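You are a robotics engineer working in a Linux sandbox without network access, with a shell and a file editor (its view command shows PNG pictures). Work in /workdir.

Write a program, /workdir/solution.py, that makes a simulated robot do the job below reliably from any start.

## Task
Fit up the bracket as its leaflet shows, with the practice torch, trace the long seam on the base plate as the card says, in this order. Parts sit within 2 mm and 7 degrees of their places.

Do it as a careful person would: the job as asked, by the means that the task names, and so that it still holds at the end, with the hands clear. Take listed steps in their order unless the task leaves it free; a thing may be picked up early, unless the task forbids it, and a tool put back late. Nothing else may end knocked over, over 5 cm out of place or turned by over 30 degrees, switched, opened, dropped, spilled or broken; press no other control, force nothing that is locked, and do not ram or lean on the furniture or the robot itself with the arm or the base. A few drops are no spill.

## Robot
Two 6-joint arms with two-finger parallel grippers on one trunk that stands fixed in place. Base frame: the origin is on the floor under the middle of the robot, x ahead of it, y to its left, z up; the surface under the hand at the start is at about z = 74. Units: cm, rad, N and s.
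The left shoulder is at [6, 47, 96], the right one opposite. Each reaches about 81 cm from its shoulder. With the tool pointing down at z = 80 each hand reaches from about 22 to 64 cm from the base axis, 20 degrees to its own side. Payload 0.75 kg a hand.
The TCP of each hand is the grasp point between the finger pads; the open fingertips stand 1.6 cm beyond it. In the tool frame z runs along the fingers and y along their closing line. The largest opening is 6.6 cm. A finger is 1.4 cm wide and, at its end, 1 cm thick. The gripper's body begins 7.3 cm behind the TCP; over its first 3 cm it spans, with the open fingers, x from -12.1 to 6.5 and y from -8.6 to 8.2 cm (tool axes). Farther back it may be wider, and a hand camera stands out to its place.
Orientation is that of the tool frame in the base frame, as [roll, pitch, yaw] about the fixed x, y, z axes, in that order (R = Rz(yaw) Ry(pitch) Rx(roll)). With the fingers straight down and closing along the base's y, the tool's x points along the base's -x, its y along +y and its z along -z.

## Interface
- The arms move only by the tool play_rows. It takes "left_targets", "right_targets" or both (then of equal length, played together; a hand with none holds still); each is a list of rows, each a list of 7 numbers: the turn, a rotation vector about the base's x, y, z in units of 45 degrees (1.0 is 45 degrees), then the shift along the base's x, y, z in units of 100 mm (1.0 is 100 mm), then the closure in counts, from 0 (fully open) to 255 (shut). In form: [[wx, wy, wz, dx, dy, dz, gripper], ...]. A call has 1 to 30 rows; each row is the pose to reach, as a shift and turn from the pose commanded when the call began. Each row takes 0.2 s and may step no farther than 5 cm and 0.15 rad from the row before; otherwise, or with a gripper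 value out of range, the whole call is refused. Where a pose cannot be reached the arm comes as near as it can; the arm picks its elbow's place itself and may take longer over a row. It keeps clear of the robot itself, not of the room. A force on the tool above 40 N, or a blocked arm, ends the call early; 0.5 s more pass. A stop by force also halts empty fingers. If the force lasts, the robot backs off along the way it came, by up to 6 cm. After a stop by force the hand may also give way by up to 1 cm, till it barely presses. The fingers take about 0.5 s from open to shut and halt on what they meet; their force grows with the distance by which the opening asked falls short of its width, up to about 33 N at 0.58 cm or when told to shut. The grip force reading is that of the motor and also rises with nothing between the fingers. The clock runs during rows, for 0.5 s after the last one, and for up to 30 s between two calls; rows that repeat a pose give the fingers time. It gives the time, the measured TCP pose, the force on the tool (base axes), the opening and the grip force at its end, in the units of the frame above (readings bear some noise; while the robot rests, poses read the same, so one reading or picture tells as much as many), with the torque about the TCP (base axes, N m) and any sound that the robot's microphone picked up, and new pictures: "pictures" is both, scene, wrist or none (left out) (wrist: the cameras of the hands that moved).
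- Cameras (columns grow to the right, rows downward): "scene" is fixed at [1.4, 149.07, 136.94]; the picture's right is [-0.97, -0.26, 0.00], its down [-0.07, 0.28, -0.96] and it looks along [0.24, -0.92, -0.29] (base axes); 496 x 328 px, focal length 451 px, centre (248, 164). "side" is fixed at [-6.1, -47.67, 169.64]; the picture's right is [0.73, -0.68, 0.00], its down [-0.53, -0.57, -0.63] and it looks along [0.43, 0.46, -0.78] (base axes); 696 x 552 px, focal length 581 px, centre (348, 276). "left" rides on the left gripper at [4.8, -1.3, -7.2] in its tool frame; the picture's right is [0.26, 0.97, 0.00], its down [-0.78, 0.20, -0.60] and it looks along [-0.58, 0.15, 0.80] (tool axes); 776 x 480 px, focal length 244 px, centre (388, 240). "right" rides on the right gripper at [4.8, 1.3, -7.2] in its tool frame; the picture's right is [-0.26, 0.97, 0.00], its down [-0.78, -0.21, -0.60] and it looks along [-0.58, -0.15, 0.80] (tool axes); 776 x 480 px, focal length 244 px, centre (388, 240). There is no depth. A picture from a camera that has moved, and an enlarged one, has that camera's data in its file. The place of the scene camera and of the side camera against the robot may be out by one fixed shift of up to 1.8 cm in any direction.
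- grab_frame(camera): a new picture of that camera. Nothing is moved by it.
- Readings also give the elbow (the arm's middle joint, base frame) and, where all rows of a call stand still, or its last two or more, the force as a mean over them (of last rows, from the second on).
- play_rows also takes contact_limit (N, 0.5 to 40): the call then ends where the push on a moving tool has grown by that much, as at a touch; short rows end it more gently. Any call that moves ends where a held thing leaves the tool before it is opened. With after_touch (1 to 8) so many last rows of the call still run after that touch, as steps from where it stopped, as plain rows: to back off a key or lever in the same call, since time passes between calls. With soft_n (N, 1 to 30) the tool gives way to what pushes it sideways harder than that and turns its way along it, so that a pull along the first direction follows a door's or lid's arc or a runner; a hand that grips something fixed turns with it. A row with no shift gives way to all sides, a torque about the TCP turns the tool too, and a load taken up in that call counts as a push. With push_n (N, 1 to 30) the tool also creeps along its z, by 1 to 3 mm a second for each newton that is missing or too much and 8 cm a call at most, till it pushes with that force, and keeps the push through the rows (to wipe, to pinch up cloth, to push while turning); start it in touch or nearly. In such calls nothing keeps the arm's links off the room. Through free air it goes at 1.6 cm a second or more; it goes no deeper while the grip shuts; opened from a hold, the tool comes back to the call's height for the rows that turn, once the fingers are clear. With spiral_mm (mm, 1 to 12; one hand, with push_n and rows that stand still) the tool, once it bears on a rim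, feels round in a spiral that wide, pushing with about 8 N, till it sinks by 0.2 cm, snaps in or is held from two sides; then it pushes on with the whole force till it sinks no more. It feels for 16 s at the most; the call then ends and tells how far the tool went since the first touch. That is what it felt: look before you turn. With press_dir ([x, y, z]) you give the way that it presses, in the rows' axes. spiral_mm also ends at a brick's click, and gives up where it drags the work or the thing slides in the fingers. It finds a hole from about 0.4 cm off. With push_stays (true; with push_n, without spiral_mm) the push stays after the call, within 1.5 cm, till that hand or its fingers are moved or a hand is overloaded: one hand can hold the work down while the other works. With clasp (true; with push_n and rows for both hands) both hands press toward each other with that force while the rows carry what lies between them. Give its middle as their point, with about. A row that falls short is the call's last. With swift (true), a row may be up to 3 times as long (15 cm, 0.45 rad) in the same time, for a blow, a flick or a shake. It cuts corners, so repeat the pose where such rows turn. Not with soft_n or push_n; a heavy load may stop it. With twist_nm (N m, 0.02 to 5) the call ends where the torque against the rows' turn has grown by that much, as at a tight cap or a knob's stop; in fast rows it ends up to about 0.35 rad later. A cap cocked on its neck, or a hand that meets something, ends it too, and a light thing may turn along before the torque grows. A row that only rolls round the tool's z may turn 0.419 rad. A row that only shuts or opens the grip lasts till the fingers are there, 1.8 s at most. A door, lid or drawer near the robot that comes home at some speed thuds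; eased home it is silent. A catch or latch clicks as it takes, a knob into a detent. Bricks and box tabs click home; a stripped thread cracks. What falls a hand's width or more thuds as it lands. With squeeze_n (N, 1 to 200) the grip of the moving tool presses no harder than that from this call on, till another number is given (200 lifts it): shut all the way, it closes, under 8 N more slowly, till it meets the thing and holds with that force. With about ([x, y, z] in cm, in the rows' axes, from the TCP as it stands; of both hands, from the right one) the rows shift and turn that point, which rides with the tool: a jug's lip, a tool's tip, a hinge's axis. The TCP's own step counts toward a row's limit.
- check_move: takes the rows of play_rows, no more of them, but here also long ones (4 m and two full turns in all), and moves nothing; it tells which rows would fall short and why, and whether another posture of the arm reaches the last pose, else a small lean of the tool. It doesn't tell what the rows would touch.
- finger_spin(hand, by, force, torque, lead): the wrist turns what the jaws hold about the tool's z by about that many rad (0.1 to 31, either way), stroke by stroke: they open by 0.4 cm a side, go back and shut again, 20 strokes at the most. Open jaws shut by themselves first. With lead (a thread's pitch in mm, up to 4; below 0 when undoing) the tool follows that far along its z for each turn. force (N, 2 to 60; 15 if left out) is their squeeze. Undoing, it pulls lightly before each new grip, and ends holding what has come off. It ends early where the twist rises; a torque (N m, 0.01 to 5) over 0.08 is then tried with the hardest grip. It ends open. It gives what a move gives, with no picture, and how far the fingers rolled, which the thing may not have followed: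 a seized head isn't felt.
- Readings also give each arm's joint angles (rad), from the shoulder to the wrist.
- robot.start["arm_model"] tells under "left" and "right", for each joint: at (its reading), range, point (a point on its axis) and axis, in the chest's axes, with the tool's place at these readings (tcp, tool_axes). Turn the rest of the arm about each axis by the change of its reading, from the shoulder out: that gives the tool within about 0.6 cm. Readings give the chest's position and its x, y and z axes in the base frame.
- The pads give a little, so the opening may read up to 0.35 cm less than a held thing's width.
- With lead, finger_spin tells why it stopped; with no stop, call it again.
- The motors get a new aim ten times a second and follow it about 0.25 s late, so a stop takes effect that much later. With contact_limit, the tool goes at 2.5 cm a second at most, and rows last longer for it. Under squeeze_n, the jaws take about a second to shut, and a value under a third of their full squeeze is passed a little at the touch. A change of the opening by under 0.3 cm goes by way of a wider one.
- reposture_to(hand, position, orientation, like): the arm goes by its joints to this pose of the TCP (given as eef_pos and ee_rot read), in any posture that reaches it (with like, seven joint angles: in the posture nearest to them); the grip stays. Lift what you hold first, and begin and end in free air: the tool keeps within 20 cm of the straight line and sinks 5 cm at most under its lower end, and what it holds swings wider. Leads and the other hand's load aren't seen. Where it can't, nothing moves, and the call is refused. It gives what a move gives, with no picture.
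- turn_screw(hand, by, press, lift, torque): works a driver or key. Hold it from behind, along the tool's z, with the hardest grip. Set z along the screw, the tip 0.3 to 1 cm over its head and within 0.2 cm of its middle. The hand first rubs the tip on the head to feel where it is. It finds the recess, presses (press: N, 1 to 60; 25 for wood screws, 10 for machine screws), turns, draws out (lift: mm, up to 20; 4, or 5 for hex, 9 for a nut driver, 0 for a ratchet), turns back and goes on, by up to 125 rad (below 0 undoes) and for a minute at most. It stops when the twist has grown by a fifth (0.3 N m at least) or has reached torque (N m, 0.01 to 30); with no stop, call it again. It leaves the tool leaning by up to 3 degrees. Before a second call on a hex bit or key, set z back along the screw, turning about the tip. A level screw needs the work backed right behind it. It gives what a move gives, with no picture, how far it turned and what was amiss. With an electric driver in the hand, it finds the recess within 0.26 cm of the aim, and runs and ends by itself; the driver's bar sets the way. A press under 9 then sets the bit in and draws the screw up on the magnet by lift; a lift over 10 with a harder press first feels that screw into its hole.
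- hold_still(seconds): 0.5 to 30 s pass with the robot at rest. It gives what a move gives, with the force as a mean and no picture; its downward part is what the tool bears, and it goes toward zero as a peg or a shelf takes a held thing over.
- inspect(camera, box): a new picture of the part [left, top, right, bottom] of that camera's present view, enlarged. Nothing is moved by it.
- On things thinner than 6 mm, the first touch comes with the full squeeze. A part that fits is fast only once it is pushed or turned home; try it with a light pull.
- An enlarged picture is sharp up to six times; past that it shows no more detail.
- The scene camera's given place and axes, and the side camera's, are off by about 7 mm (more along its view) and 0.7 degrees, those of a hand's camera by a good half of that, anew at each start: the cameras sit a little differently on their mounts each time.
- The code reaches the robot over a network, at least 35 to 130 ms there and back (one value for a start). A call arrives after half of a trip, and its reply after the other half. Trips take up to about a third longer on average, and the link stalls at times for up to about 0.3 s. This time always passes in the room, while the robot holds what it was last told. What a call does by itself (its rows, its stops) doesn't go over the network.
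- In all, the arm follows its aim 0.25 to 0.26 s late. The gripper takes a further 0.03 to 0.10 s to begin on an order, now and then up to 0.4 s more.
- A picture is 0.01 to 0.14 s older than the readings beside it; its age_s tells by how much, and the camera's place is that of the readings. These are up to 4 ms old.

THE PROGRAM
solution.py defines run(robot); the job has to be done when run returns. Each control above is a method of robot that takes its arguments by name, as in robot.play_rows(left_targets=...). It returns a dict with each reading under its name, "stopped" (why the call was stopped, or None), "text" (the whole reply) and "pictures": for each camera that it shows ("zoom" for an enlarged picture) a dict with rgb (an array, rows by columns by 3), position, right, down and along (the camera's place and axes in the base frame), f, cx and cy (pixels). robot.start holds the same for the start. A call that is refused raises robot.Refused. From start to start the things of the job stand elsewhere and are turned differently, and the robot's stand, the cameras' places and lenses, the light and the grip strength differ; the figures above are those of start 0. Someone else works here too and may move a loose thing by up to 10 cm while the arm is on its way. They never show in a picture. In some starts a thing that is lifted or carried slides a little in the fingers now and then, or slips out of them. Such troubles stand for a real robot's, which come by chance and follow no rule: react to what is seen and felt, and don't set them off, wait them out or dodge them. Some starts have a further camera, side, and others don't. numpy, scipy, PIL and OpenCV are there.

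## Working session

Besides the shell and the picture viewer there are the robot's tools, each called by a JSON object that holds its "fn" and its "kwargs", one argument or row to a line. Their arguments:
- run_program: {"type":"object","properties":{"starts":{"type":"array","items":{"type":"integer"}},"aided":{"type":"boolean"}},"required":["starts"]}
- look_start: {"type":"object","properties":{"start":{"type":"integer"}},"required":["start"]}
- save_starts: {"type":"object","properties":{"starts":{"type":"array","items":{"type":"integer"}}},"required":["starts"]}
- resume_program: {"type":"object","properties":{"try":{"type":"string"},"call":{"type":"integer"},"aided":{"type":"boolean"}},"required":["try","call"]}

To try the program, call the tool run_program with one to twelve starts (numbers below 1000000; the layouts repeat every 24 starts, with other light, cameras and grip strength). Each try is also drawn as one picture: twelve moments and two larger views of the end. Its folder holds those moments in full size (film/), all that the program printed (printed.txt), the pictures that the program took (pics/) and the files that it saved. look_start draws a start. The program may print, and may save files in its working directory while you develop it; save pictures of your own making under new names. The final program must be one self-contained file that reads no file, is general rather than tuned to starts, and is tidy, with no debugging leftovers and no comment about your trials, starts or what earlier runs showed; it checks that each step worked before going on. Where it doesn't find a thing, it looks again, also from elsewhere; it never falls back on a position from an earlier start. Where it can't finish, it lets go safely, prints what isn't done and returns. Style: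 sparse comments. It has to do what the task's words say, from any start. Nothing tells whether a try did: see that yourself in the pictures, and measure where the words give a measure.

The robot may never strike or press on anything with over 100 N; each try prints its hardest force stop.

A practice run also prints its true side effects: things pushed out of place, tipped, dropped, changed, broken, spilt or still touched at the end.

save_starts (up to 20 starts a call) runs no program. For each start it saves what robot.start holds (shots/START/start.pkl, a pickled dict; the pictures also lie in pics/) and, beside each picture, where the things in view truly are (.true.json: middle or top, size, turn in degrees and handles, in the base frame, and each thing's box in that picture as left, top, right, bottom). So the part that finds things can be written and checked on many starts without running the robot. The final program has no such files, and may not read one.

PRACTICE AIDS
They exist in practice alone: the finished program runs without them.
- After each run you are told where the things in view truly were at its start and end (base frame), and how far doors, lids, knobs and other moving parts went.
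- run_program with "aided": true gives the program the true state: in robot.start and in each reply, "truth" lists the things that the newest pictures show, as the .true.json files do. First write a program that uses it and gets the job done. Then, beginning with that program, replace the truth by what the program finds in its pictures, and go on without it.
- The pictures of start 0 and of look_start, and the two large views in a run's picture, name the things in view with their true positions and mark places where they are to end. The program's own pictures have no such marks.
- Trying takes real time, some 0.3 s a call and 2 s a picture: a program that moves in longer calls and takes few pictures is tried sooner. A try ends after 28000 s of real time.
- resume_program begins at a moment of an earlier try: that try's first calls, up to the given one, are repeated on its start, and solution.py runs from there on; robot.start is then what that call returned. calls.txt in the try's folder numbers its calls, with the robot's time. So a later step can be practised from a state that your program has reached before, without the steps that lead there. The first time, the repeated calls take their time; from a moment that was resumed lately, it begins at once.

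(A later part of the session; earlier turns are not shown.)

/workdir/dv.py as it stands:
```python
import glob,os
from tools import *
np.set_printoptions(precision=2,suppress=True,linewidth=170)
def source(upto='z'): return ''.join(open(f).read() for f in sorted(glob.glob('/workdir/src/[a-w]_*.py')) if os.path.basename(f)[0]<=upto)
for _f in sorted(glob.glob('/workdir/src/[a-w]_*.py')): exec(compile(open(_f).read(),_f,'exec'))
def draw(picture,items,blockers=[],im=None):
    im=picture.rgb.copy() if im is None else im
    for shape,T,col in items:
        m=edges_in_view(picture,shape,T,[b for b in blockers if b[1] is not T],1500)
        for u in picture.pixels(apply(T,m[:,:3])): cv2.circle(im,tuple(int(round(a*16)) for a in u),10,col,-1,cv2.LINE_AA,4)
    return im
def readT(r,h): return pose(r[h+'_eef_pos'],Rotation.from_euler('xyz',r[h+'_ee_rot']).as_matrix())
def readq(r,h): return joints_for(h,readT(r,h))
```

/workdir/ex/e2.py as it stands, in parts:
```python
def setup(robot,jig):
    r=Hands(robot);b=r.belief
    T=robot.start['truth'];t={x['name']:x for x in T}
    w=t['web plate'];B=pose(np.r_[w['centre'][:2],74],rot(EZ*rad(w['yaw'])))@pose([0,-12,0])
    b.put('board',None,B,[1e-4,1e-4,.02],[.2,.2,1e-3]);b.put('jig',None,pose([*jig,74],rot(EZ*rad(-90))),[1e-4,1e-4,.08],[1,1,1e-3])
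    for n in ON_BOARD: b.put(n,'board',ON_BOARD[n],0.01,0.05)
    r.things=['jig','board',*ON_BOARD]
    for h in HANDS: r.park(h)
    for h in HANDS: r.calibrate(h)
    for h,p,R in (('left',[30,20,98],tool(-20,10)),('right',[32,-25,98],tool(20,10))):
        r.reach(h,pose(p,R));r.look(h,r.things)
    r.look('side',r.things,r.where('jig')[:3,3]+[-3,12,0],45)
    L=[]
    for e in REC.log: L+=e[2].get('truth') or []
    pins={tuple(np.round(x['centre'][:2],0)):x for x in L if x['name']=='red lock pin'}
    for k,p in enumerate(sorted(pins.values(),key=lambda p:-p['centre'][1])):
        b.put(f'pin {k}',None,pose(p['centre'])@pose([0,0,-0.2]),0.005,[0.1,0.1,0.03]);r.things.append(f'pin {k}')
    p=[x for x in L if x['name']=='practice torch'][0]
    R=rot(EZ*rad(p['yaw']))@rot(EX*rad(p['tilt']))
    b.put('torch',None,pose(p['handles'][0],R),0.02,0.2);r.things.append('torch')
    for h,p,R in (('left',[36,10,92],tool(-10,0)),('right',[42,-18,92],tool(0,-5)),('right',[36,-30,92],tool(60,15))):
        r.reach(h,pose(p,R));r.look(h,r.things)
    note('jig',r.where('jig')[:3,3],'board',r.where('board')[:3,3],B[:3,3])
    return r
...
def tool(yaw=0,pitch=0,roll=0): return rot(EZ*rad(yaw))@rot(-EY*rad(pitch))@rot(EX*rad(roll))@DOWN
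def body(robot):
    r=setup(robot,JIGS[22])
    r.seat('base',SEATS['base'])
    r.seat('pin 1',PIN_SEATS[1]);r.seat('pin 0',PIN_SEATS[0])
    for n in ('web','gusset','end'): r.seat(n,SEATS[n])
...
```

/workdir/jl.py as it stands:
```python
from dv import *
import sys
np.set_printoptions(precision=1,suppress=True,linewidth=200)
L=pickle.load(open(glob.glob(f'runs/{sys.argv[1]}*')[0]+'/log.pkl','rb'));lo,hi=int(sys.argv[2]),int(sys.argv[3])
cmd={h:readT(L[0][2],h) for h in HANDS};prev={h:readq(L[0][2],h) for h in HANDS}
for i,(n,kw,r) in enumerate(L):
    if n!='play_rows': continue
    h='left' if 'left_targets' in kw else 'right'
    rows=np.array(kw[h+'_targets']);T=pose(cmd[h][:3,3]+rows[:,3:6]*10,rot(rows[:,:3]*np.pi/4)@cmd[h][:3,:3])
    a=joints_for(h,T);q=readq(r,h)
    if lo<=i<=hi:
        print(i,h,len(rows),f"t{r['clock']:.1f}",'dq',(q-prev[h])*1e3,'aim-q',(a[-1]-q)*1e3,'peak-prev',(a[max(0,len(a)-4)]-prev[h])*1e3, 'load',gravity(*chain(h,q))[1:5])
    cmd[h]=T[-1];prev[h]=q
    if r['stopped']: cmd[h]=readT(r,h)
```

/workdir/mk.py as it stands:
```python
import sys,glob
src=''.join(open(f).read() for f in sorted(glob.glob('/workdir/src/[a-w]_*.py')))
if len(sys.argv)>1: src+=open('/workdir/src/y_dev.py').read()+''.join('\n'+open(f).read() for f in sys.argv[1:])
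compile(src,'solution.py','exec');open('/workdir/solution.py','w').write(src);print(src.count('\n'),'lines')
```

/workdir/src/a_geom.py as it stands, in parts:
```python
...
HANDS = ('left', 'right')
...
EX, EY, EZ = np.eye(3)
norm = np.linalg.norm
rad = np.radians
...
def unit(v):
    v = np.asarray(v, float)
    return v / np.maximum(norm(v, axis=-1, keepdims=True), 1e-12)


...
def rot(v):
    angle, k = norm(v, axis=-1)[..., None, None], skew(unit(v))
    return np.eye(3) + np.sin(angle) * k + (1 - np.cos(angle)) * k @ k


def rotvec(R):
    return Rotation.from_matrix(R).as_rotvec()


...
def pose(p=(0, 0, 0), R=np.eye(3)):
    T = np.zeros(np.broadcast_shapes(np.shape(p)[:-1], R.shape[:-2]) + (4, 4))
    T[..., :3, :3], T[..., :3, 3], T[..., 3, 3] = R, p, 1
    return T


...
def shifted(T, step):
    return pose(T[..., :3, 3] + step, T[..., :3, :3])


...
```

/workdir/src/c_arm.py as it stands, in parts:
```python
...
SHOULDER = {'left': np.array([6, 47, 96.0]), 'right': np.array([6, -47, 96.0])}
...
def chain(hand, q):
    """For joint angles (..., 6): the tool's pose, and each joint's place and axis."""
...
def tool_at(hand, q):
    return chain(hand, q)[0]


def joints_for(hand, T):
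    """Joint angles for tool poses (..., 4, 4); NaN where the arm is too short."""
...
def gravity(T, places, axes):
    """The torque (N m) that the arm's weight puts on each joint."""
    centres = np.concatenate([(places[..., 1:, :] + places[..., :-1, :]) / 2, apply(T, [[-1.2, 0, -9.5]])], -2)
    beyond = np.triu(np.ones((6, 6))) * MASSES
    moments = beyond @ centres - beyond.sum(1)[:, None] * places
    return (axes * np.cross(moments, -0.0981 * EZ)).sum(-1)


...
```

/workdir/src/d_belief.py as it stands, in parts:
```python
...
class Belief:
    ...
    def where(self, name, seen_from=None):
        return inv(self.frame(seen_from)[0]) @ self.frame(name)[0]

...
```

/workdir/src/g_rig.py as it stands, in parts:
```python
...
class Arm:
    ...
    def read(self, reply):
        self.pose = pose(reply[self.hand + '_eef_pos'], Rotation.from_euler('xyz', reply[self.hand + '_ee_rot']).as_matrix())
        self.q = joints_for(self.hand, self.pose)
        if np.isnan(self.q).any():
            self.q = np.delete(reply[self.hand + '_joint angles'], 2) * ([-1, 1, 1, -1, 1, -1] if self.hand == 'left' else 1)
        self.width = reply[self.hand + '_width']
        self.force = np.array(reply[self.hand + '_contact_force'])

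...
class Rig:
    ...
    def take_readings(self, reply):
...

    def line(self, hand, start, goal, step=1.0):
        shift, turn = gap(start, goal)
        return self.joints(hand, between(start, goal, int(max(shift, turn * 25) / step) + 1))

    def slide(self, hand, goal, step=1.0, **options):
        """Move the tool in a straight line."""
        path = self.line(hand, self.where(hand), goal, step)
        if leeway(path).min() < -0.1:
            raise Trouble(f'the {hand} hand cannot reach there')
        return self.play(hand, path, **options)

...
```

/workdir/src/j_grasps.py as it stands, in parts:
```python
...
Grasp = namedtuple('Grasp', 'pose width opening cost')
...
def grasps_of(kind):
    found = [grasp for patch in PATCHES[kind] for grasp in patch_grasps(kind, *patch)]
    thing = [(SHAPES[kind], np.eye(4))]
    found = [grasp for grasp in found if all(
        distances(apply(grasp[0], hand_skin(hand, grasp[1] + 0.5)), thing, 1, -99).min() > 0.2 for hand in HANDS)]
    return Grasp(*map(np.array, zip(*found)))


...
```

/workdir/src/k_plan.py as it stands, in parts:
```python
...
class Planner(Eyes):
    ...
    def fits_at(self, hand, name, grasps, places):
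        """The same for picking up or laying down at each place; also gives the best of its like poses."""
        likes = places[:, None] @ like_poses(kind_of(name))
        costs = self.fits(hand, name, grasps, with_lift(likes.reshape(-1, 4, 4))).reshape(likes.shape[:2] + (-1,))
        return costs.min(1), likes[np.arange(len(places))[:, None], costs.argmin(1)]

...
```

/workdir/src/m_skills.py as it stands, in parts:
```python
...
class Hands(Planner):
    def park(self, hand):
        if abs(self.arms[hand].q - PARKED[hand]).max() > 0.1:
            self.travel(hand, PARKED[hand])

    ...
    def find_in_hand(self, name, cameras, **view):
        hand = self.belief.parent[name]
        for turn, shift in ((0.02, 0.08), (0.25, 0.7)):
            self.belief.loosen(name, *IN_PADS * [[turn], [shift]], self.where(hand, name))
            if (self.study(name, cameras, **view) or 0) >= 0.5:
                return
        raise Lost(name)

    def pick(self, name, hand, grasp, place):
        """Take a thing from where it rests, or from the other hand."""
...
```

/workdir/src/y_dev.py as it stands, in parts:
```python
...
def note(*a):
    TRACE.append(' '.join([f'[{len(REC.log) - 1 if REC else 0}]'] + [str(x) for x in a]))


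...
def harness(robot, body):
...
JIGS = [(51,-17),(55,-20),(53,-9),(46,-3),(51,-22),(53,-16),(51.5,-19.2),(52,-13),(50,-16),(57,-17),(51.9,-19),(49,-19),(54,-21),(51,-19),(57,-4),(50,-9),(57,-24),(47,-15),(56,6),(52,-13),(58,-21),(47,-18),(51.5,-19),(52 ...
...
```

```bash
cd /workdir && python3 - <<'E'
p='/workdir/src/g_rig.py';s=open(p).read()
s=s.replace("""        self.q = joints_for(self.hand, self.pose)
        if np.isnan(self.q).any():
            self.q = np.delete(reply[self.hand + '_joint angles'], 2)""","""        self.q, self.angles = joints_for(self.hand, self.pose), reply[self.hand + '_joint angles']
        if np.isnan(self.q).any():
            self.q = np.delete(self.angles, 2)""")
s=s.replace("""    def line(self, hand""","""    def restate(self, hand):
        \"\"\"Rows count from the commanded pose, which no reading gives: command it outright.\"\"\"
        arm = self.arms[hand]
        T = tool_at(hand, arm.aim)
        self.take_readings(self.robot.reposture_to(
            hand=hand, position=T[:3, 3].tolist(), like=list(arm.angles),
            orientation=Rotation.from_matrix(T[:3, :3]).as_euler('xyz').tolist()))
        arm.bias = np.zeros(6)

    def line(self, hand""")
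open(p,'w').write(s)
p='/workdir/ex/e2.py';s=open(p).read()
s=s.replace("for h in HANDS: r.park(h)","for h in HANDS: r.park(h);r.restate(h)")
s=s[:s.index('def body')]
open(p,'w').write(s)
p='/workdir/jl.py';s=open(p).read()
s=s.replace("    if n!='play_rows': continue","""    if n=='reposture_to':
        h=kw['hand'];cmd[h]=pose(kw['position'],Rotation.from_euler('xyz',kw['orientation']).as_matrix());q=readq(r,h)
        if lo<=i<=hi: print(i,h,'repost',f"t{r['clock']:.1f}",'dq',(q-prev[h])*1e3,'aim-q',(joints_for(h,cmd[h])-q)*1e3)
        prev[h]=q
    if n!='play_rows': continue""")
s=s.replace("gravity(*chain(h,q))[1:5])","gravity(*chain(h,q))[1:3],'r%.0f'%norm(readT(r,h)[:2,3]-SHOULDER[h][:2]),'F',np.array(r.get(h+'_mean force') or r[h+'_contact_force']),(r['stopped'] or '')[:60])")
open(p,'w').write(s)
E
cat > ex/e3.py <<'E'
def body(robot):
    r=setup(robot,JIGS[22]);h='left'
    g=grasps_of('base');c,likes=r.fits_at(h,'base',g,r.where('base')[None]);j=(c[0]+g.cost).argmin()
    r.pick('base',h,Grasp(*(v[j] for v in g)),likes[0,j])
    r.slide(h,shifted(r.where(h),EZ*6),0.6)
    r.slide(h,shifted(r.where(h),EZ*6),0.6)
    note(robot.hold_still(seconds=1)['text'])
    r.find_in_hand('base',[h])
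    out=unit(np.r_[r.where(h)[:2,3]-SHOULDER[h][:2],0])
    for k in range(7):
        T=r.where(h);T=pose(T[:3,3]+3*out,rot(np.cross(out,EZ)*rad(4))@T[:3,:3])
        if r.slide(h,shifted(T,EZ*2),0.6)['stopped']: break
        r.slide(h,shifted(T,-EZ*0.5),0.6)
        if r.where(h)[2,3]<86: break
    r.find_in_hand('base',[h])
def run(robot): harness(robot,body)
E
python3 mk.py ex/e2.py ex/e3.py
```

```text
1602 lines
```

{"fn": "run_program", "kwargs": {
  "starts": [22],
  "aided": true
}}

```text
start 22: the program ran to its end; ended at 99 s after 49 calls; force stops 0; side effects: br plate is still touched; picture: runs/015_start22/film.png
truly, at the start (base frame, cm): base plate middle [32.3, 12.1, 76.7], turned -96.0 degrees; web plate middle [53.6, 9.8, 77.9], turned -96.0 degrees; small gusset middle [43.6, 14.1, 77.5], turned -6.0 degrees; end plate middle [43.3, 7.7, 78.2], turned -6.0 degrees; red lock pin middle [47.9, 3.8, 77.4], turned 18.0 degrees; red lock pin middle [62.3, 17.7, 76.2], turned -176.0 degrees; practice torch middle [36.4, -21.9, 75.5], turned 152.0 degrees; cream parts board middle [41.7, 11.0, 75.7], turned -96.0 degrees; torch run card middle [70.7, -40.8, 87.3], turned -90.0 degrees
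truly, at the end (base frame, cm): base plate middle [44.6, -4.4, 85.3], turned -99.0 degrees; web plate middle [53.6, 9.8, 77.9], turned -96.0 degrees; small gusset middle [43.6, 14.1, 77.5], turned -6.0 degrees; end plate middle [43.3, 7.7, 78.2], turned -6.0 degrees; red lock pin middle [47.9, 3.8, 77.4], turned 18.0 degrees; red lock pin middle [62.3, 17.7, 76.2], turned -176.0 degrees; practice torch middle [36.4, -21.9, 75.5], turned 152.0 degrees; cream parts board middle [41.7, 11.0, 75.7], turned -96.0 degrees; leaflet middle [77.8, 1.7, 87.3], turned -93.0 degrees; torch run card middle [70.7, -40.8, 87.3], turned -90.0 degrees; teal mailer left inner wall middle [38.6, -68.4, 74.1], turned to -0.0 degrees (shut 90.0, open 0.0)
truly, parts that move: teal mailer left inner wall turns from 90 (shut) to 0 (open) degrees: -0 at the start, -0 to -0 on the way, -0 at the end
```

```bash
cd /workdir && python3 jl.py 015 0 90; grep -A60 'grip left' runs/015*/trace.txt | cut -c1-200 | grep -v '^left_\|^right\|^chest'
```

```text
1 left 16 t3.9 dq [ 665.7 -700.9  643.   -22.1 -300.5  913. ] aim-q [-18.8  -9.   12.3  20.9 -13.4 -17.8] peak-prev [ 649.9 -717.4  662.9   -1.9 -316.9  897.2] load [2.6 4. ] r29 F [ 1.5 -0.4  1.1] 
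2 left repost t4.8 dq [-19.   -0.2  10.4  21.7  -8.5 -15.8] aim-q [ 0.2 -8.8  1.9 -0.8 -4.9 -2. ]
3 right 15 t8.5 dq [-498.5 -716.1  434.5   14.9  -83.5 -751.2] aim-q [  7.3  -7.7  13.7 -15.3  -9.9   9.7] peak-prev [-494.2 -731.4  455.9   -0.7  -96.5 -743.5] load [2.6 4. ] r29 F [1.3 1.3 1.3] 
4 right repost t9.4 dq [-0.4 -0.2 14.1 -8.4 -8.9 -0.5] aim-q [ 7.7 -7.5 -0.4 -6.9 -1.  10.2]
9 left 14 t16.1 dq [-643.2  392.3   24.6   99.4 -220.7 -576.7] aim-q [-0.5 -8.9 -8.4 -0.7 -1.7 -5.8] peak-prev [-646.7  394.6   23.4  100.7 -225.4 -584.5] load [4.6 3.8] r36 F [-1.5  1.6 -0.9] 
11 right 12 t19.8 dq [ 503.2  321.2  101.4  -80.9 -235.5  433.3] aim-q [-4.3 -8.2 -6.5 -0.1 -3.9 -3.4] peak-prev [ 501.9  323.5  102.2  -83.  -242.4  431.9] load [4.2 3.8] r34 F [-0.6 -1.1 -1. ] 
14 left 10 t24.1 dq [   8.1  530.9 -548.1  -96.2  192.1 -134.9] aim-q [  0.1 -18.2  -8.8   1.6  -1.8  -2.5] peak-prev [  11.3  528.8 -564.   -96.7  193.3 -139.3] load [7.3 3.6] r47 F [-2.2  2.9 -1.3] 
16 right 11 t27.9 dq [ -89.   585.6 -594.4  122.8  226.9  229.6] aim-q [  0.1 -20.3  -6.1   2.2  -3.8  -2.6] peak-prev [ -91.9  581.2 -607.5  127.   226.1  229. ] load [7.2 3.6] r46 F [ 0.1 -0.9 -0.3] 
18 right 20 t33.7 dq [ -223.6  -514.6   762.2   152.1  -517.  -1380.8] aim-q [  0.9 -17.7  -6.2   3.5   1.   -1.5] peak-prev [ -225.8  -542.9   762.8   157.6  -519.  -1384.3] load [4.3 3.4] r35 F [1.9 0.1 0.1] 
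20 left 4 t36.4 dq [-1.   0.2 -5.6  1.9  1.7 -1.5] aim-q [  1.1 -18.4  -3.2  -0.3  -3.5  -1. ] peak-prev [  0.1 -18.2  -8.8   1.6  -1.8  -2.5] load [7.3 3.6] r47 F [-0.7  0.9 -0.1] 
21 left 23 t41.8 dq [  -29.5    33.7   325.9   -19.1  -355.8 -1659.9] aim-q [ -0.5 -20.7  -2.9   2.2  -2.4  -3.2] peak-prev [  -33.     28.    329.1   -18.9  -361.2 -1665.2] load [6.7 2.9] r44 F [-0.6  1.  -0.1] 
23 left 6 t44.6 dq [ -4.   57.8   6.1  17.2 -62.2 -12.1] aim-q [ -1.8 -19.9  -0.5   3.1  -0.9  -4.1] peak-prev [ -8.8  53.2  11.5  22.3 -66.1 -18.2] load [6.8 2.8] r44 F [ 0.   0.6 -0.1] 
25 left 4 t46.6 dq [-0.8  0.4 -0.   0.4 10.3 -3.2] aim-q [ -0.3 -19.9  -2.5   0.6  -3.5   3.1] peak-prev [ -1.1 -19.4  -2.6  -1.1   9.8   1.8] load [6.8 2.8] r43 F [-0.3  0.1  0.4] 
26 left 6 t49.1 dq [ -1.3  24.1   9.6   5.2 -38.6   4.3] aim-q [  0.5 -20.9  -3.1  -3.3  -3.6  -0.6] peak-prev [ -1.4  18.6  12.3   3.3 -45.3   5.8] load [6.9 2.7] r43 F [ 1.1  0.  -0.9] 
27 left 4 t50.5 dq [ 1.2 -0.1  0.4 -2.7 -6.7 -3. ] aim-q [ -1.3 -20.2  -3.1   0.3   0.1  -0.8] peak-prev [ -0.1 -20.3  -2.8  -4.5  -9.6  -5.8] load [6.9 2.7] r44 F [ 0.6 -1.3  1.2] 
28 left 4 t52.2 dq [-0.9 -0.3  0.6  1.9 -1.6 -2.1] aim-q [ -0.4 -19.9  -3.7  -1.6   1.7   1.3] peak-prev [ -1.3 -20.2  -3.1   0.3   0.1  -0.8] load [6.9 2.7] r44 F [-0.2  0.8 -0.1] 
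29 left 9 t54.6 dq [  0.3 -39.   -3.5  -1.3  67.9  -0.1] aim-q [ -1.  -43.4 -10.3   0.8   3.6  -0.3] peak-prev [ -0.8 -97.6 -19.9  -0.7  74.5  -0. ] load [6.8 2.8] r43 F [ 1.3 -2.6 -5.6] 
31 left 14 t58.6 dq [  0.3 -98.2 -39.4  -1.1 151.7   1.3] aim-q [ -1.3 -43.5 -10.6   1.1   3.9  -1.4] peak-prev [  -1.  -156.6  -56.3   -0.   158.6    0.1] load [6.6 3.1] r43 F [ 0.9 -1.5 -6. ] 
32 left 14 t62.1 dq [  0.4 -72.6 -79.8  -0.9 169.3   1. ] aim-q [ -1.5 -44.9  -7.7   1.5  -0.7  -1.8] peak-prev [  -1.2 -132.2  -94.2    0.6  171.6   -0.7] load [6.5 3.3] r43 F [ 0.7 -0.6 -6.6] 
35 left 10 t67.0 dq [  -1.8   25.7 -115.2    1.    22.4   -4.1] aim-q [  0.1 -28.5 -10.8   0.2  -1.5   2.5] peak-prev [  -2.2   12.5 -132.9    1.1   23.9   -1.8] load [6.8 3.5] r46 F [-1.4  1.  -6.8] 
36 left 8 t69.3 dq [  1.3  31.1  35.2  -2.7 -70.6   1.9] aim-q [ -0.5 -30.7  -4.3   2.5  -2.7   2.3] peak-prev [  3.3  15.8  37.7  -1.5 -76.3   6.2] load [6.9 3.4] r46 F [ 1.   0.4 -6.4] 
37 left 10 t72.0 dq [   0.5   30.2 -115.7   -0.1   16.7    1.9] aim-q [ -1.3 -29.9 -12.1   1.7   2.   -0.7] peak-prev [  -1.3   16.3 -134.7    1.6   21.7    1. ] load [7.2 3.6] r49 F [ 1.3 -3.3 -4.2] 
38 left 8 t74.2 dq [ -1.8  25.4  39.5   1.  -62.7  -4.3] aim-q [  0.1 -28.  -11.3   0.8  -3.    2.5] peak-prev [ -3.3  13.5  35.1   2.  -68.7  -3.6] load [7.2 3.5] r49 F [-1.   1.4 -6.4] 
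39 left 10 t76.8 dq [   0.1   38.3 -127.4    0.3   24.1    1.4] aim-q [ -0.7 -33.2  -7.9   1.1  -4.5  -0.1] peak-prev [  -1.    21.7 -142.4    1.4   22.5    1.2] load [7.5 3.6] r52 F [ 0.6 -0.6 -5.3] 
40 left 8 t79.1 dq [ -1.6  22.1  44.2   3.5 -70.5  -2.5] aim-q [  0.7 -31.   -8.3  -2.5  -4.    1.5] peak-prev [ -1.7   7.7  42.9   0.8 -77.4  -2.7] load [7.6 3.6] r52 F [-1.   1.4 -5.5] 
41 left 10 t81.8 dq [  -0.1   41.1 -130.4   -1.4   24.4   -0.3] aim-q [ -0.1 -33.2  -9.6   0.9  -6.4   1.3] peak-prev [  -0.4   25.  -147.1   -0.3   21.     1. ] load [7.9 3.7] r55 F [ 0.1  0.3 -6.3] 
42 left 8 t84.1 dq [  0.9  27.3  39.6   0.1 -68.3   0.3] aim-q [ -1.  -36.1  -7.    1.8  -6.9   0.8] peak-prev [ -0.3   8.5  39.7   3.7 -78.2   0.8] load [7.9 3.7] r55 F [-0.8  0.2 -6. ] 
43 left 10 t86.9 dq [   0.    52.2 -147.4   -0.8   32.     0.6] aim-q [ -0.7 -40.4  -0.9   1.9 -13.7   0.4] peak-prev [  -1.    29.6 -155.6    1.2   21.3    1. ] load [8.3 3.8] r58 F [ 0.3  0.4 -5.2] 
44 left 7 t88.9 dq [ -0.   24.3  46.7   1.5 -75.2   0.4] aim-q [ -0.8 -40.6  -1.6   0.9  -8.7  -0.5] peak-prev [ -1.4   1.6  52.3   4.  -86.9  -1.5] load [8.3 3.7] r58 F [ 0.   0.8 -5.9] 
45 left 10 t91.6 dq [   0.4   53.9 -139.7    2.9   22.9   -0.7] aim-q [ -1.2 -35.  -17.   -1.7  -2.6   0.8] peak-prev [  -1.2   37.4 -164.2    1.3   23.3    0.2] load [8.6 3.9] r61 F [-1.2  1.8 -6.1] 
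46 left 7 t93.7 dq [ -2.   25.9  29.2  -2.4 -58.6  -3.2] aim-q [  0.6 -37.6 -11.   -0.5  -6.    4. ] peak-prev [ -2.9   6.9  25.5  -4.9 -67.6   1.7] load [8.7 3.8] r61 F [ 0.5  0.2 -5. ] 
47 left 10 t96.3 dq [  -0.2   67.6 -174.     1.2   45.9   -0.2] aim-q [ -0.1 -37.7 -11.8  -1.5 -12.7   2.6] peak-prev [  -0.5   49.1 -193.4   -0.1   36.1    2.6] load [9.  3.9] r64 F [-3.6  4.7 -6.1] 
48 left 7 t98.4 dq [  0.4  28.4  36.5  -3.7 -68.5   0.6] aim-q [ -0.5 -44.6  -5.4   1.9 -12.7   1.8] peak-prev [  0.1   3.1  38.6  -3.3 -84.2   2.5] load [9.  3.9] r64 F [-1.2  1.8 -6.4] 
[20] grip left 6.6 -> 6.58 F[-0.5 -0.2 -0.3] 
[21] travel left [32.27 11.94 81.71] tilt 0 q[-0.92  0.5   1.69 -0.01  0.97 -2.37] 
[22] see left x1.0 board:0.88/0.15 base:0.89/0.14 gusset:0.94/0.14 end:0.87/0.13
[23] slide left miss [ 0.13 -0.1   0.05] F[ 0.   0.6 -0.1]  
[24] see left x1.0 board:0.90/0.03 base:0.89/0.02 end:0.81/0.03
[25] settle left left 0.047 
[26] slide left miss [-0.03  0.07 -0.07] F[ 1.1  0.  -0.9]  
[27] settle left left 0.078 
[28] grip left 0.0 -> 5.75 F[0.3 0.1 0.8] 
[29] slide left miss [-0.33  0.43 -1.18] F[ 1.3 -2.6 -5.6]  
[30] see left x1.0 board:0.77/0.03 base:0.84/0.05 end:0.85/0.03
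[31] slide left miss [-0.13  0.17 -0.68] F[ 0.9 -1.5 -6. ]  
[32] slide left miss [-0.06  0.08 -0.62] F[ 0.7 -0.6 -6.6]  
[33] clock: 63.8
[34] see left x1.0 board:0.91/0.05 base:0.90/0.04 web:0.87/0.07 gusset:0.79/0.04 end:0.89/0.04 pin 0:0.89/0.05
[35] slide left miss [-0.1   0.05  0.03] F[-1.4  1.  -6.8]  
[36] slide left miss [ 0.04 -0.11  0.1 ] F[ 1.   0.4 -6.4]  
[37] slide left miss [-0.01  0.07 -0.09] F[ 1.3 -3.3 -4.2]  
[38] slide left miss [-0.09  0.06  0.07] F[-1.   1.4 -6.4]  
[39] slide left miss [ 0.01  0.01 -0.08] F[ 0.6 -0.6 -5.3]  
[40] slide left miss [ 0.01 -0.01  0.06] F[-1.   1.4 -5.5]  
[41] slide left miss [-0.06  0.05 -0.08] F[ 0.1  0.3 -6.3]  
[42] slide left miss [ 0.02  0.02 -0.12] F[-0.8  0.2 -6. ]  
[43] slide left miss [ 0.   -0.01 -0.14] F[ 0.3  0.4 -5.2]  
[44] slide left miss [ 0.04 -0.03 -0.26] F[ 0.   0.8 -5.9]  
[45] slide left miss [-0.06  0.21 -0.44] F[-1.2  1.8 -6.1]  
[46] slide left miss [-0.1  -0.02 -0.18] F[ 0.5  0.2 -5. ]  
[47] slide left miss [-0.08  0.14 -0.19] F[-3.6  4.7 -6.1]  
[48] slide left miss [-0.02 -0.02 -0.34] F[-1.2  1.8 -6.4]  
[49] see left x1.0 jig:0.82/0.23 board:0.79/0.31 base:0.85/0.04 web:0.82/0.34 gusset:0.75/0.30 end:0.74/0.30 torch:0.75/0.20
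[49] cpu 11
```

```bash
cd /workdir && cat > ex/e3.py <<'E'
def raw(r,h,dq,n=4,hold=6):
    arm=r.arms[h];aims=np.vstack([np.linspace(arm.aim,arm.aim+dq,n+1)[1:]]+[arm.aim+dq]*hold)
    start,poses=tool_at(h,arm.aim),tool_at(h,aims)
    rows=np.c_[rotvec(poses[:,:3,:3]@start[:3,:3].T)/(np.pi/4),(poses[:,:3,3]-start[:3,3])/10,np.full(len(poses),arm.closure)]
    rep=r.robot.play_rows(**{h+'_targets':rows.tolist()});r.take_readings(rep);arm.aim=aims[-1]
    if rep['stopped']: arm.aim=arm.q
    return rep['stopped']
def body(robot):
    r=setup(robot,JIGS[22]);h='right' if 0 else 'left'
    g=grasps_of('base');c,likes=r.fits_at(h,'base',g,r.where('base')[None]);j=(c[0]+g.cost).argmin()
    r.pick('base',h,Grasp(*(v[j] for v in g)),likes[0,j])
    r.slide(h,shifted(r.where(h),EZ*12),0.6)
    out=unit(np.r_[r.where(h)[:2,3]-SHOULDER[h][:2],0])
    E=np.eye(6)
    for k in range(8):
        for d in (E[1]*0.06,-E[1]*0.09,E[1]*0.03,-(E[2]-E[4])*0.05,(E[2]-E[4])*0.05): raw(r,h,d)
        T=r.where(h);T=pose(np.r_[(T[:3,3]+3*out)[:2],91],rot(np.cross(out,EZ)*rad(4))@T[:3,:3])
        r.slide(h,T,0.6)
        if r.where(h)[2,3]<86: break
def run(robot): harness(robot,body)
E
python3 mk.py ex/e2.py ex/e3.py
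```

```text
1606 lines
```

{"fn": "run_program", "kwargs": {
  "starts": [22,46,70],
  "aided": true
}}

```text
start 22: the program ran to its end; ended at 180 s after 77 calls; force stops 0; side effects: br plate is still touched; picture: runs/016_start22/film.png
truly, at the start (base frame, cm): base plate middle [32.3, 12.1, 76.7], turned -96.0 degrees; web plate middle [53.6, 9.8, 77.9], turned -96.0 degrees; small gusset middle [43.6, 14.1, 77.5], turned -6.0 degrees; end plate middle [43.3, 7.7, 78.2], turned -6.0 degrees; red lock pin middle [47.9, 3.8, 77.4], turned 18.0 degrees; red lock pin middle [62.3, 17.7, 76.2], turned -176.0 degrees; practice torch middle [36.4, -21.9, 75.5], turned 152.0 degrees; cream parts board middle [41.7, 11.0, 75.7], turned -96.0 degrees; torch run card middle [70.7, -40.8, 87.3], turned -90.0 degrees
truly, at the end (base frame, cm): base plate middle [45.2, -4.7, 87.9], turned -99.0 degrees; web plate middle [53.6, 9.8, 77.9], turned -96.0 degrees; small gusset middle [43.6, 14.1, 77.5], turned -6.0 degrees; end plate middle [43.3, 7.7, 78.2], turned -6.0 degrees; red lock pin middle [47.9, 3.8, 77.4], turned 18.0 degrees; red lock pin middle [62.3, 17.7, 76.2], turned -176.0 degrees; practice torch middle [36.4, -21.9, 75.5], turned 152.0 degrees; cream parts board middle [41.7, 11.0, 75.7], turned -96.0 degrees; leaflet middle [77.8, 1.7, 87.3], turned -93.0 degrees; torch run card middle [70.7, -40.8, 87.3], turned -90.0 degrees; teal mailer left inner wall middle [38.6, -68.4, 74.1], turned to -0.0 degrees (shut 90.0, open 0.0)
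truly, parts that move: teal mailer left inner wall turns from 90 (shut) to 0 (open) degrees: -0 at the start, -0 to -0 on the way, -0 at the end
Traceback (most recent call last):
  File "solution.py", line 1531, in harness
    body(REC)
    ~~~~^^^^^
  File "solution.py", line 1604, in body
    r.slide(h,T,0.6)
    ~~~~~~~^^^^^^^^^
  File "solution.py", line 1546, in outer
    result = inner(self, *a, **k)
  File "solution.py", line 877, in slide
    raise Trouble(f'the {hand} hand cannot reach there')
<run_path>.Trouble: the left hand cannot reach there

start 46: the program ran to its end; ended at 178 s after 78 calls; force stops 0; side effects: none; picture: runs/016_start46/film.png
truly, at the start (base frame, cm): base plate middle [32.3, 12.1, 76.7], turned -96.0 degrees; web plate middle [53.6, 9.8, 77.9], turned -96.0 degrees; small gusset middle [43.6, 14.1, 77.5], turned -6.0 degrees; end plate middle [43.3, 7.7, 78.2], turned -6.0 degrees; red lock pin middle [47.9, 3.9, 77.4], turned 18.0 degrees; red lock pin middle [62.3, 17.7, 76.2], turned -176.0 degrees; practice torch middle [36.4, -21.8, 75.5], turned 152.0 degrees
truly, at the end (base frame, cm): base plate middle [38.0, 4.5, 75.5], turned -85.0 degrees; web plate middle [53.7, 9.8, 77.9], turned -96.0 degrees; small gusset middle [43.6, 14.1, 77.5], turned -6.0 degrees; end plate middle [43.4, 7.6, 78.2], turned -6.0 degrees; red lock pin middle [47.9, 3.9, 77.4], turned 19.0 degrees; red lock pin middle [62.3, 17.7, 76.2], turned -176.0 degrees; practice torch middle [36.4, -21.8, 75.5], turned 152.0 degrees; cream parts board middle [41.7, 11.1, 75.7], turned -96.0 degrees; leaflet middle [77.8, 1.7, 87.3], turned -93.0 degrees; torch run card middle [70.7, -40.8, 87.3], turned -90.0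 degrees; teal mailer left inner wall middle [38.6, -68.4, 74.1], turned to -0.0 degrees (shut 90.0, open 0.0)
truly, parts that move: teal mailer left inner wall turns from 90 (shut) to 0 (open) degrees: -0 at the start, -0 to -0 on the way, -0 at the end

start 70: the program ran to its end; ended at 176 s after 77 calls; force stops 0; side effects: none; picture: runs/016_start70/film.png
truly, at the start (base frame, cm): base plate middle [32.3, 12.1, 76.7], turned -96.0 degrees; web plate middle [53.6, 9.8, 77.9], turned -96.0 degrees; small gusset middle [43.6, 14.1, 77.5], turned -6.0 degrees; end plate middle [43.3, 7.7, 78.2], turned -6.0 degrees; red lock pin middle [47.9, 3.8, 77.4], turned 18.0 degrees; red lock pin middle [62.3, 17.7, 76.2], turned -176.0 degrees; practice torch middle [36.4, -21.9, 75.5], turned 152.0 degrees; cream parts board middle [41.7, 11.0, 75.7], turned -96.0 degrees
truly, at the end (base frame, cm): base plate middle [39.2, 2.3, 76.8], turned -68.0 degrees; web plate middle [53.6, 9.8, 77.9], turned -96.0 degrees; small gusset middle [43.9, 16.8, 75.4], turned -7.0 degrees; end plate middle [43.8, 10.9, 75.7], turned -6.0 degrees; red lock pin middle [47.9, 3.9, 77.4], turned 18.0 degrees; red lock pin middle [62.3, 17.7, 76.2], turned -176.0 degrees; practice torch middle [36.4, -21.9, 75.5], turned 152.0 degrees; cream parts board middle [41.7, 11.1, 75.7], turned -96.0 degrees; leaflet middle [77.8, 1.7, 87.3], turned -93.0 degrees; torch run card middle [70.7, -40.8, 87.3], turned -90.0 degrees; teal mailer left inner wall middle [38.6, -68.4, 74.1], turned to -0.0 degrees (shut 90.0, open 0.0)
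truly, parts that move: teal mailer left inner wall turns from 90 (shut) to 0 (open) degrees: -0 at the start, -0 to -0 on the way, -0 at the end
```

```bash
cd /workdir && for r in 016_start22 016_start46 016_start70; do python3 jl.py $r 29 90 | sed 's/peak-prev.*load//' | cut -c1-170 | awk 'NR%6==3||NR%6==4||(FILENAME=="" && 0)'; echo; done; python3 jl.py 016_start22 29 90 | sed 's/peak-prev.*load//' | cut -c1-170 | awk 'NR%6==0||NR%6==1'
```

```text
32 left 10 t61.4 dq [ -0.6 -39.9  -0.7   0.6   6.7  -1.3] aim-q [  0.6 -58.  -12.1  -1.2  -1.4  -1.3]  [6.5 3.4] r43 F [ 1.2 -1.7 -7.3] 
33 left 10 t64.1 dq [-1.3 -1.3 -0.3  1.6 -2.6  0.3] aim-q [  1.9 -26.7 -11.8  -2.8   1.3  -1.6]  [6.5 3.4] r43 F [-0.2  0.8 -6. ] 
38 left 10 t77.2 dq [  0.8 -43.6  -1.   -1.1   1.3   1.4] aim-q [ -0.1 -58.8  -9.4  -0.3   0.5  -2.2]  [6.8 3.5] r46 F [ 2.1 -2.8 -7. ] 
39 left 10 t79.9 dq [-0.2 -0.5 -0.6  1.5 -0.3 -0.8] aim-q [  0.1 -28.3  -8.8  -1.9   0.8  -1.5]  [6.8 3.5] r46 F [-0.8  1.2 -5.9] 
44 left 10 t93.1 dq [  0.8 -42.8   0.3  -3.7   1.4   0.7] aim-q [ -0.6 -58.9 -10.    2.6  -0.7  -2.4]  [7.2 3.6] r49 F [ 2.7 -3.8 -6.5] 
45 left 10 t95.7 dq [-0.2 -1.   0.3  2.2 -1.5  1. ] aim-q [ -0.5 -28.  -10.3   0.4   0.7  -3.3]  [7.2 3.6] r49 F [-0.1  0.3 -5.8] 
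50 left 10 t108.8 dq [  0.5 -38.7  -1.2   0.7  -2.5   0.4] aim-q [  0.5 -68.6  -8.8   1.8  -0.7   0.1]  [7.6 3.7] r53 F [ 2.4 -3.3 -6.9] 
51 left 10 t111.5 dq [-0.2 -1.1  1.3  0.9 -3.7 -0.9] aim-q [  0.7 -37.4 -10.1   0.9   3.    0.9]  [7.6 3.7] r53 F [ 1.3 -1.3 -5.5] 
56 left 10 t124.6 dq [  1.7 -40.5  -0.2  -2.2   0.6   1.4] aim-q [ -1.1 -69.4  -6.7   3.2  -7.8  -2.6]  [7.9 3.7] r56 F [ 1.8 -2.7 -7.5] 
57 left 10 t127.3 dq [ 0.  -1.  -1.4  0.1 -1.8 -0.5] aim-q [ -1.1 -38.4  -5.3   3.1  -6.   -2.1]  [7.9 3.7] r56 F [ 0.6 -0.6 -5.8] 
62 left 10 t140.4 dq [ 0.1 -6.5  2.9  5.3 -4.1 -0.8] aim-q [   0.6 -102.8   -9.3   -2.4   -3.6    1.1]  [8.4 3.8] r58 F [ 5.6 -7.2 -8. ] 
63 left 10 t143.1 dq [ 0.6 -5.3 -0.5 -1.4  0.8  2.5] aim-q [ -0.  -67.5  -8.8  -1.   -4.4  -1.4]  [8.4 3.8] r58 F [ 2.  -2.6 -6.9] 
68 left 10 t156.2 dq [ 0.1 -1.3  1.6  0.8 -1.  -0.3] aim-q [   0.2 -107.9  -12.6    1.4    0.9    0.6]  [8.8 3.9] r61 F [ 6.8 -9.1 -8.4] 
69 left 10 t158.8 dq [-0.4 -0.6 -2.6  1.   4.6  1.5] aim-q [  0.7 -77.4  -9.9   0.5  -3.7  -0.9]  [8.8 3.9] r61 F [ 4.4 -5.5 -7. ] 
74 left 10 t172.2 dq [  0.8   0.1 -17.6  -4.3  20.2   0.5] aim-q [   0.1 -110.7    9.5    2.1  -23.3   -0.5]  [9.2 3.9] r64 F [ 4.5 -6.2 -8.2] 
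75 left 10 t174.8 dq [ -0.1  -5.3  32.1   1.7 -28.3  -1.1] aim-q [  0.2 -75.4 -22.6   0.4   5.    0.6]  [9.2 3.9] r64 F [ 6.1 -8.  -6.6] 

32 left 10 t59.9 dq [ -0.1 -43.7   2.3  -1.   -1.8   0.3] aim-q [  0.2 -54.3 -15.    0.8   2.    2. ]  [6.4 3.4] r43 F [ 0.7 -1.4 -7.5] 
33 left 10 t62.5 dq [ 0.7  0.1 -3.1 -1.5  1.6 -0.7] aim-q [ -0.5 -24.5 -11.9   2.3   0.5   2.7]  [6.5 3.4] r43 F [-0.9  1.1 -6.2] 
38 left 10 t75.4 dq [  0.6 -42.7   1.8  -0.8   0.4   0.2] aim-q [ -0.2 -58.8  -9.2  -1.   -2.    1.8]  [6.8 3.5] r46 F [ 2.  -2.8 -6.8] 
39 left 10 t78.0 dq [ 0.2 -1.8  3.3 -2.1 -6.5 -0.2] aim-q [ -0.4 -27.  -12.6   1.1   4.5   1.9]  [6.8 3.5] r46 F [ 1.6 -2.3 -4.8] 
44 left 10 t90.8 dq [ -0.6 -37.6  -1.7  -0.2  -0.2   0.4] aim-q [ -0.2 -68.7  -6.6  -0.5  -5.2   2.6]  [7.2 3.6] r49 F [ 0.9 -0.8 -7.8] 
45 left 10 t93.4 dq [-0.3 -0.5 -1.8  0.  -0.5  0.6] aim-q [  0.  -38.2  -4.8  -0.6  -4.7   2. ]  [7.2 3.6] r49 F [-0.5  0.9 -6.1] 
50 left 10 t105.3 dq [  0.2 -63.7  -0.2  -1.9  -4.6   0. ] aim-q [ -0.5 -43.5 -10.    0.2   4.5   2.7]  [7.5 3.7] r53 F [ 1.8 -2.1 -0.4] stopped in row 6 (left hand): the
51 left 10 t107.9 dq [-0.5 22.4  0.9  1.   0.7 -0.8] aim-q [ 0.5  7.6 -0.9 -1.  -0.7  0.8]  [7.6 3.7] r53 F [-1.1  1.2  0.7] 
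56 left 10 t120.7 dq [ -0.7 -43.2  -3.2   2.2   7.1  -1. ] aim-q [  0.4 -35.3  -1.1  -4.6  -6.1   3.3]  [7.9 3.8] r56 F [ 1.5 -2.1 -1.2] 
57 left 10 t123.3 dq [ 0.1 -0.2 -1.5 -3.4  2.3 -0.8] aim-q [ 0.4 -5.2  0.4 -1.2 -8.4  4. ]  [7.9 3.8] r56 F [-1.5  2.  -0.7] 
62 left 10 t136.3 dq [ -0.2 -40.7  -1.1   2.    4.9   3.6] aim-q [  0.4 -40.1  -2.7  -1.5  -2.5   1.5]  [8.2 3.9] r59 F [ 1.5 -2.1 -1.6] 
63 left 10 t139.1 dq [-0.1 -1.4  2.   1.9 -4.   0.6] aim-q [ 0.6 -8.7 -4.7 -3.4  1.5  0.9]  [8.2 3.9] r59 F [ 1.4 -1.9  0.5] 
68 left 10 t151.9 dq [  1.  -38.4  -8.6  -0.1  10.4   2.1] aim-q [ -0.5 -46.9   4.4  -2.4 -10.5   1.1]  [8.6 4. ] r62 F [ 0.2  0.  -2.2] 
69 left 10 t154.6 dq [ -0.7  -2.1   7.2   1.5 -12.   -0.9] aim-q [  0.2 -14.8  -2.8  -3.9   1.4   2. ]  [8.6 4. ] r62 F [ 0.3 -0.1 -0.2] 
74 left 10 t167.4 dq [ -0.2 -44.3  -2.9   3.6   0.6  -1.9] aim-q [ -0.1 -39.3  -7.   -2.9   2.2   5.4]  [9. 4.] r65 F [ 2.9 -3.7 -1.1] 
75 left 10 t170.0 dq [-0.6 -0.5  4.3  2.7 -1.8 -1.1] aim-q [  0.5  -8.8 -11.3  -5.6   3.9   6.5]  [9. 4.] r65 F [-1.6  2.5 -0.8] 

31 left 10 t58.7 dq [ -0.3 -45.5  -0.3  -0.4   1.9   0.8] aim-q [ -0.  -57.7  -8.9   0.5  -0.9  -1.6]  [6.5 3.4] r43 F [ 1.3 -1.7 -7.4] 
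32 left 10 t61.3 dq [-0.1  0.2 -1.1  0.8 -2.6 -0.3] aim-q [  0.1 -27.9  -7.8  -0.3   1.7  -1.4]  [6.5 3.4] r43 F [ 1.3 -1.7 -4.9] 
37 left 10 t74.0 dq [  0.7 -42.3  -1.7  -1.8   2.8   1.7] aim-q [ -0.4 -58.9 -12.2   1.8  -1.5  -1.7]  [6.8 3.5] r46 F [ 1.3 -1.7 -7.1] 
38 left 10 t76.6 dq [-0.1 -1.7  1.   0.9 -2.8 -1.4] aim-q [ -0.3 -27.2 -13.2   0.9   1.3  -0.3]  [6.8 3.5] r46 F [-1.3  1.3 -6.3] 
43 left 10 t89.3 dq [  0.3 -39.7   0.5  -0.1   4.5   2.3] aim-q [  0.2 -60.2 -10.1  -0.7  -1.7  -1.1]  [7.2 3.6] r49 F [ 2.8 -3.9 -6.3] 
44 left 10 t91.9 dq [ 0.  -0.9 -0.2 -1.5 -0.4  0.5] aim-q [  0.2 -29.4  -9.9   0.8  -1.4  -1.6]  [7.2 3.6] r49 F [-1.   1.6 -6.1] 
49 left 10 t104.6 dq [  1.  -39.6   0.4  -3.1   3.2   0.7] aim-q [  0.  -62.8 -12.2   1.5  -1.3   0.7]  [7.6 3.7] r52 F [ 2.1 -3.  -7.2] 
50 left 10 t107.2 dq [-0.6 -0.4 -0.8  1.6  2.7 -1.1] aim-q [  0.7 -32.3 -11.4  -0.1  -4.    1.8]  [7.6 3.7] r52 F [-0.8  1.1 -6.2] 
55 left 10 t119.5 dq [  0.6 -45.7   0.8  -0.5   6.2   0.8] aim-q [ -0.5 -22.7  -6.4   1.  -10.   -1. ]  [7.9 3.8] r55 F [ 1.4 -1.7 -1.6] 
56 left 10 t122.1 dq [-1.2 -0.2 -0.6  2.3 -4.1 -0.5] aim-q [ 0.6  7.5 -5.8 -1.3 -5.9 -0.5]  [7.9 3.8] r55 F [-0.6  0.9  0. ] 
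61 left 10 t134.8 dq [ -0.4 -38.8  -1.5  -2.1   3.2  -1.4] aim-q [  0.6 -31.7  -3.2   0.9  -7.9  -0.1]  [8.2 3.9] r59 F [ 0.2 -0.3 -2.2] 
62 left 10 t137.4 dq [ 0.4 -0.7 -0.8  0.5 -2.   0.6] aim-q [ 0.3 -1.1 -2.4  0.4 -5.9 -0.7]  [8.2 3.9] r59 F [-0.5  0.7 -0.7] 
67 left 10 t150.1 dq [  0.9 -40.3  -4.7  -0.3   4.8   0.8] aim-q [ -0.3 -26.6 -12.3   1.5   1.4  -1.1]  [8.5 3.9] r62 F [ 2.7 -3.2 -0.9] 
68 left 10 t152.7 dq [-0.1 -0.5 -2.4  0.6  6.4  0.5] aim-q [-0.2  3.9 -9.9  0.9 -5.  -1.6]  [8.5 3.9] r62 F [-2.8  4.1 -1. ] 
73 left 10 t165.4 dq [  0.1 -35.1  -9.3  -0.3   8.   -0. ] aim-q [ -0.5 -32.7  -8.3   1.1  -4.4  -0.8]  [8.9 4. ] r65 F [ 1.1 -1.3 -1.5] 
74 left 10 t168.0 dq [-0.1 -1.1  2.3  0.5 -3.3  0.2] aim-q [ -0.4  -1.7 -10.6   0.7  -1.1  -1. ]  [8.9 4. ] r65 F [-0.9  1.3 -0.7] 

30 left 24 t56.1 dq [   1.9 -184.3 -118.9   -2.   319.4    3.8] aim-q [ -1.1 -40.9 -13.4   0.4   0.1  -3. ]  [6.5 3.4] r43 F [ 0.2 -0.6 -6.4] 
35 left 10 t69.4 dq [  0.3   1.   31.6   0.3 -39.7   0.1] aim-q [  1.7 -28.9   0.6  -2.9  -4.8  -1.9]  [6.5 3.4] r43 F [ 1.6 -1.7 -4.7] 
36 left 9 t72.0 dq [ -0.5  57.  -66.6  -1.1 -59.8  -1.7] aim-q [  0.3 -27.8 -11.    0.5  -2.4  -0.1]  [6.8 3.5] r46 F [-1.  -0.1 -5. ] 
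41 left 10 t85.2 dq [  1.3  -0.3  30.   -1.2 -38.2  -0.8] aim-q [ -0.5 -28.3   0.6  -1.2  -5.1  -0.3]  [6.9 3.5] r46 F [ 1.2 -1.7 -4.4] 
42 left 9 t87.7 dq [  0.3  59.5 -82.4  -2.8 -47.9   1. ] aim-q [ -0.2 -31.5  -6.1   2.6  -2.1  -2. ]  [7.2 3.6] r50 F [ 0.3 -0.7 -5.8] 
47 left 10 t101.1 dq [ -0.1   0.   34.7   1.1 -45.3  -0.3] aim-q [  0.5 -28.   -5.2  -1.3  -1.5  -1.7]  [7.2 3.6] r50 F [ 1.8 -2.  -4.6] 
48 left 9 t103.5 dq [ -1.4  60.3 -84.4   2.2 -42.8  -1.8] aim-q [  1.3 -31.9  -9.   -1.2  -3.1   0.3]  [7.6 3.7] r53 F [ 0.5 -0.4 -5.3] 
53 left 10 t116.8 dq [  0.1   0.1  29.9   0.1 -39.9   0.9] aim-q [  1.  -36.5  -5.8   0.   -1.5   1.6]  [7.6 3.7] r53 F [ 2.  -2.8 -5. ] 
54 left 9 t119.3 dq [  -0.4   61.3 -100.8    0.   -27.3   -0.2] aim-q [  1.  -33.6  -8.   -0.2  -5.3  -0.4]  [7.9 3.8] r56 F [-0.9  0.1 -5.4] 
59 left 10 t132.6 dq [ -0.1  -1.1  35.9  -0.  -44.6   0.5] aim-q [ -1.3 -37.2   0.4   3.3 -10.1  -3. ]  [7.9 3.8] r56 F [ 2.2 -2.8 -4.6] 
60 left 9 t135.1 dq [   0.4   69.2 -104.3   -4.4  -32.3   -0.3] aim-q [  0.4 -34.7 -11.7   3.9  -2.7  -0.2]  [8.3 3.8] r59 F [-2.7  3.3 -7.3] 
65 left 10 t148.4 dq [  0.2  -1.5  36.1  -0.1 -44.4   0.6] aim-q [  0.4 -66.5   2.6  -2.9 -11.3   0.4]  [8.4 3.8] r59 F [ 4.5 -6.  -5.7] 
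66 left 9 t150.9 dq [   0.2   74.7 -168.7    1.9   31.1    0.2] aim-q [  0.3 -43.8  -0.7  -0.6 -11.6  -0.4]  [8.7 3.9] r62 F [ 1.3 -2.2 -4.4] 
71 left 10 t164.2 dq [ -0.3  -4.6  44.7   0.9 -50.6  -0.7] aim-q [  1.2 -72.4  -9.2  -1.6  -2.4   1.3]  [8.8 3.9] r61 F [ 5.8 -7.6 -5.9] 
72 left 10 t166.8 dq [  -0.6   90.6 -223.8   -0.5   73.3   -1.8] aim-q [  1.  -40.6  -3.6   0.6 -15.5   2. ]  [9.2 4. ] r64 F [-4.4  5.  -7.7] 
77 left 10 t180.2 dq [ -0.3  -6.8  38.1   1.  -45.3   0.6] aim-q [  0.7 -72.1  -2.2   0.4  -6.3   1.1]  [9.2 3.9] r64 F [ 6.5 -8.1 -5.5] 
```

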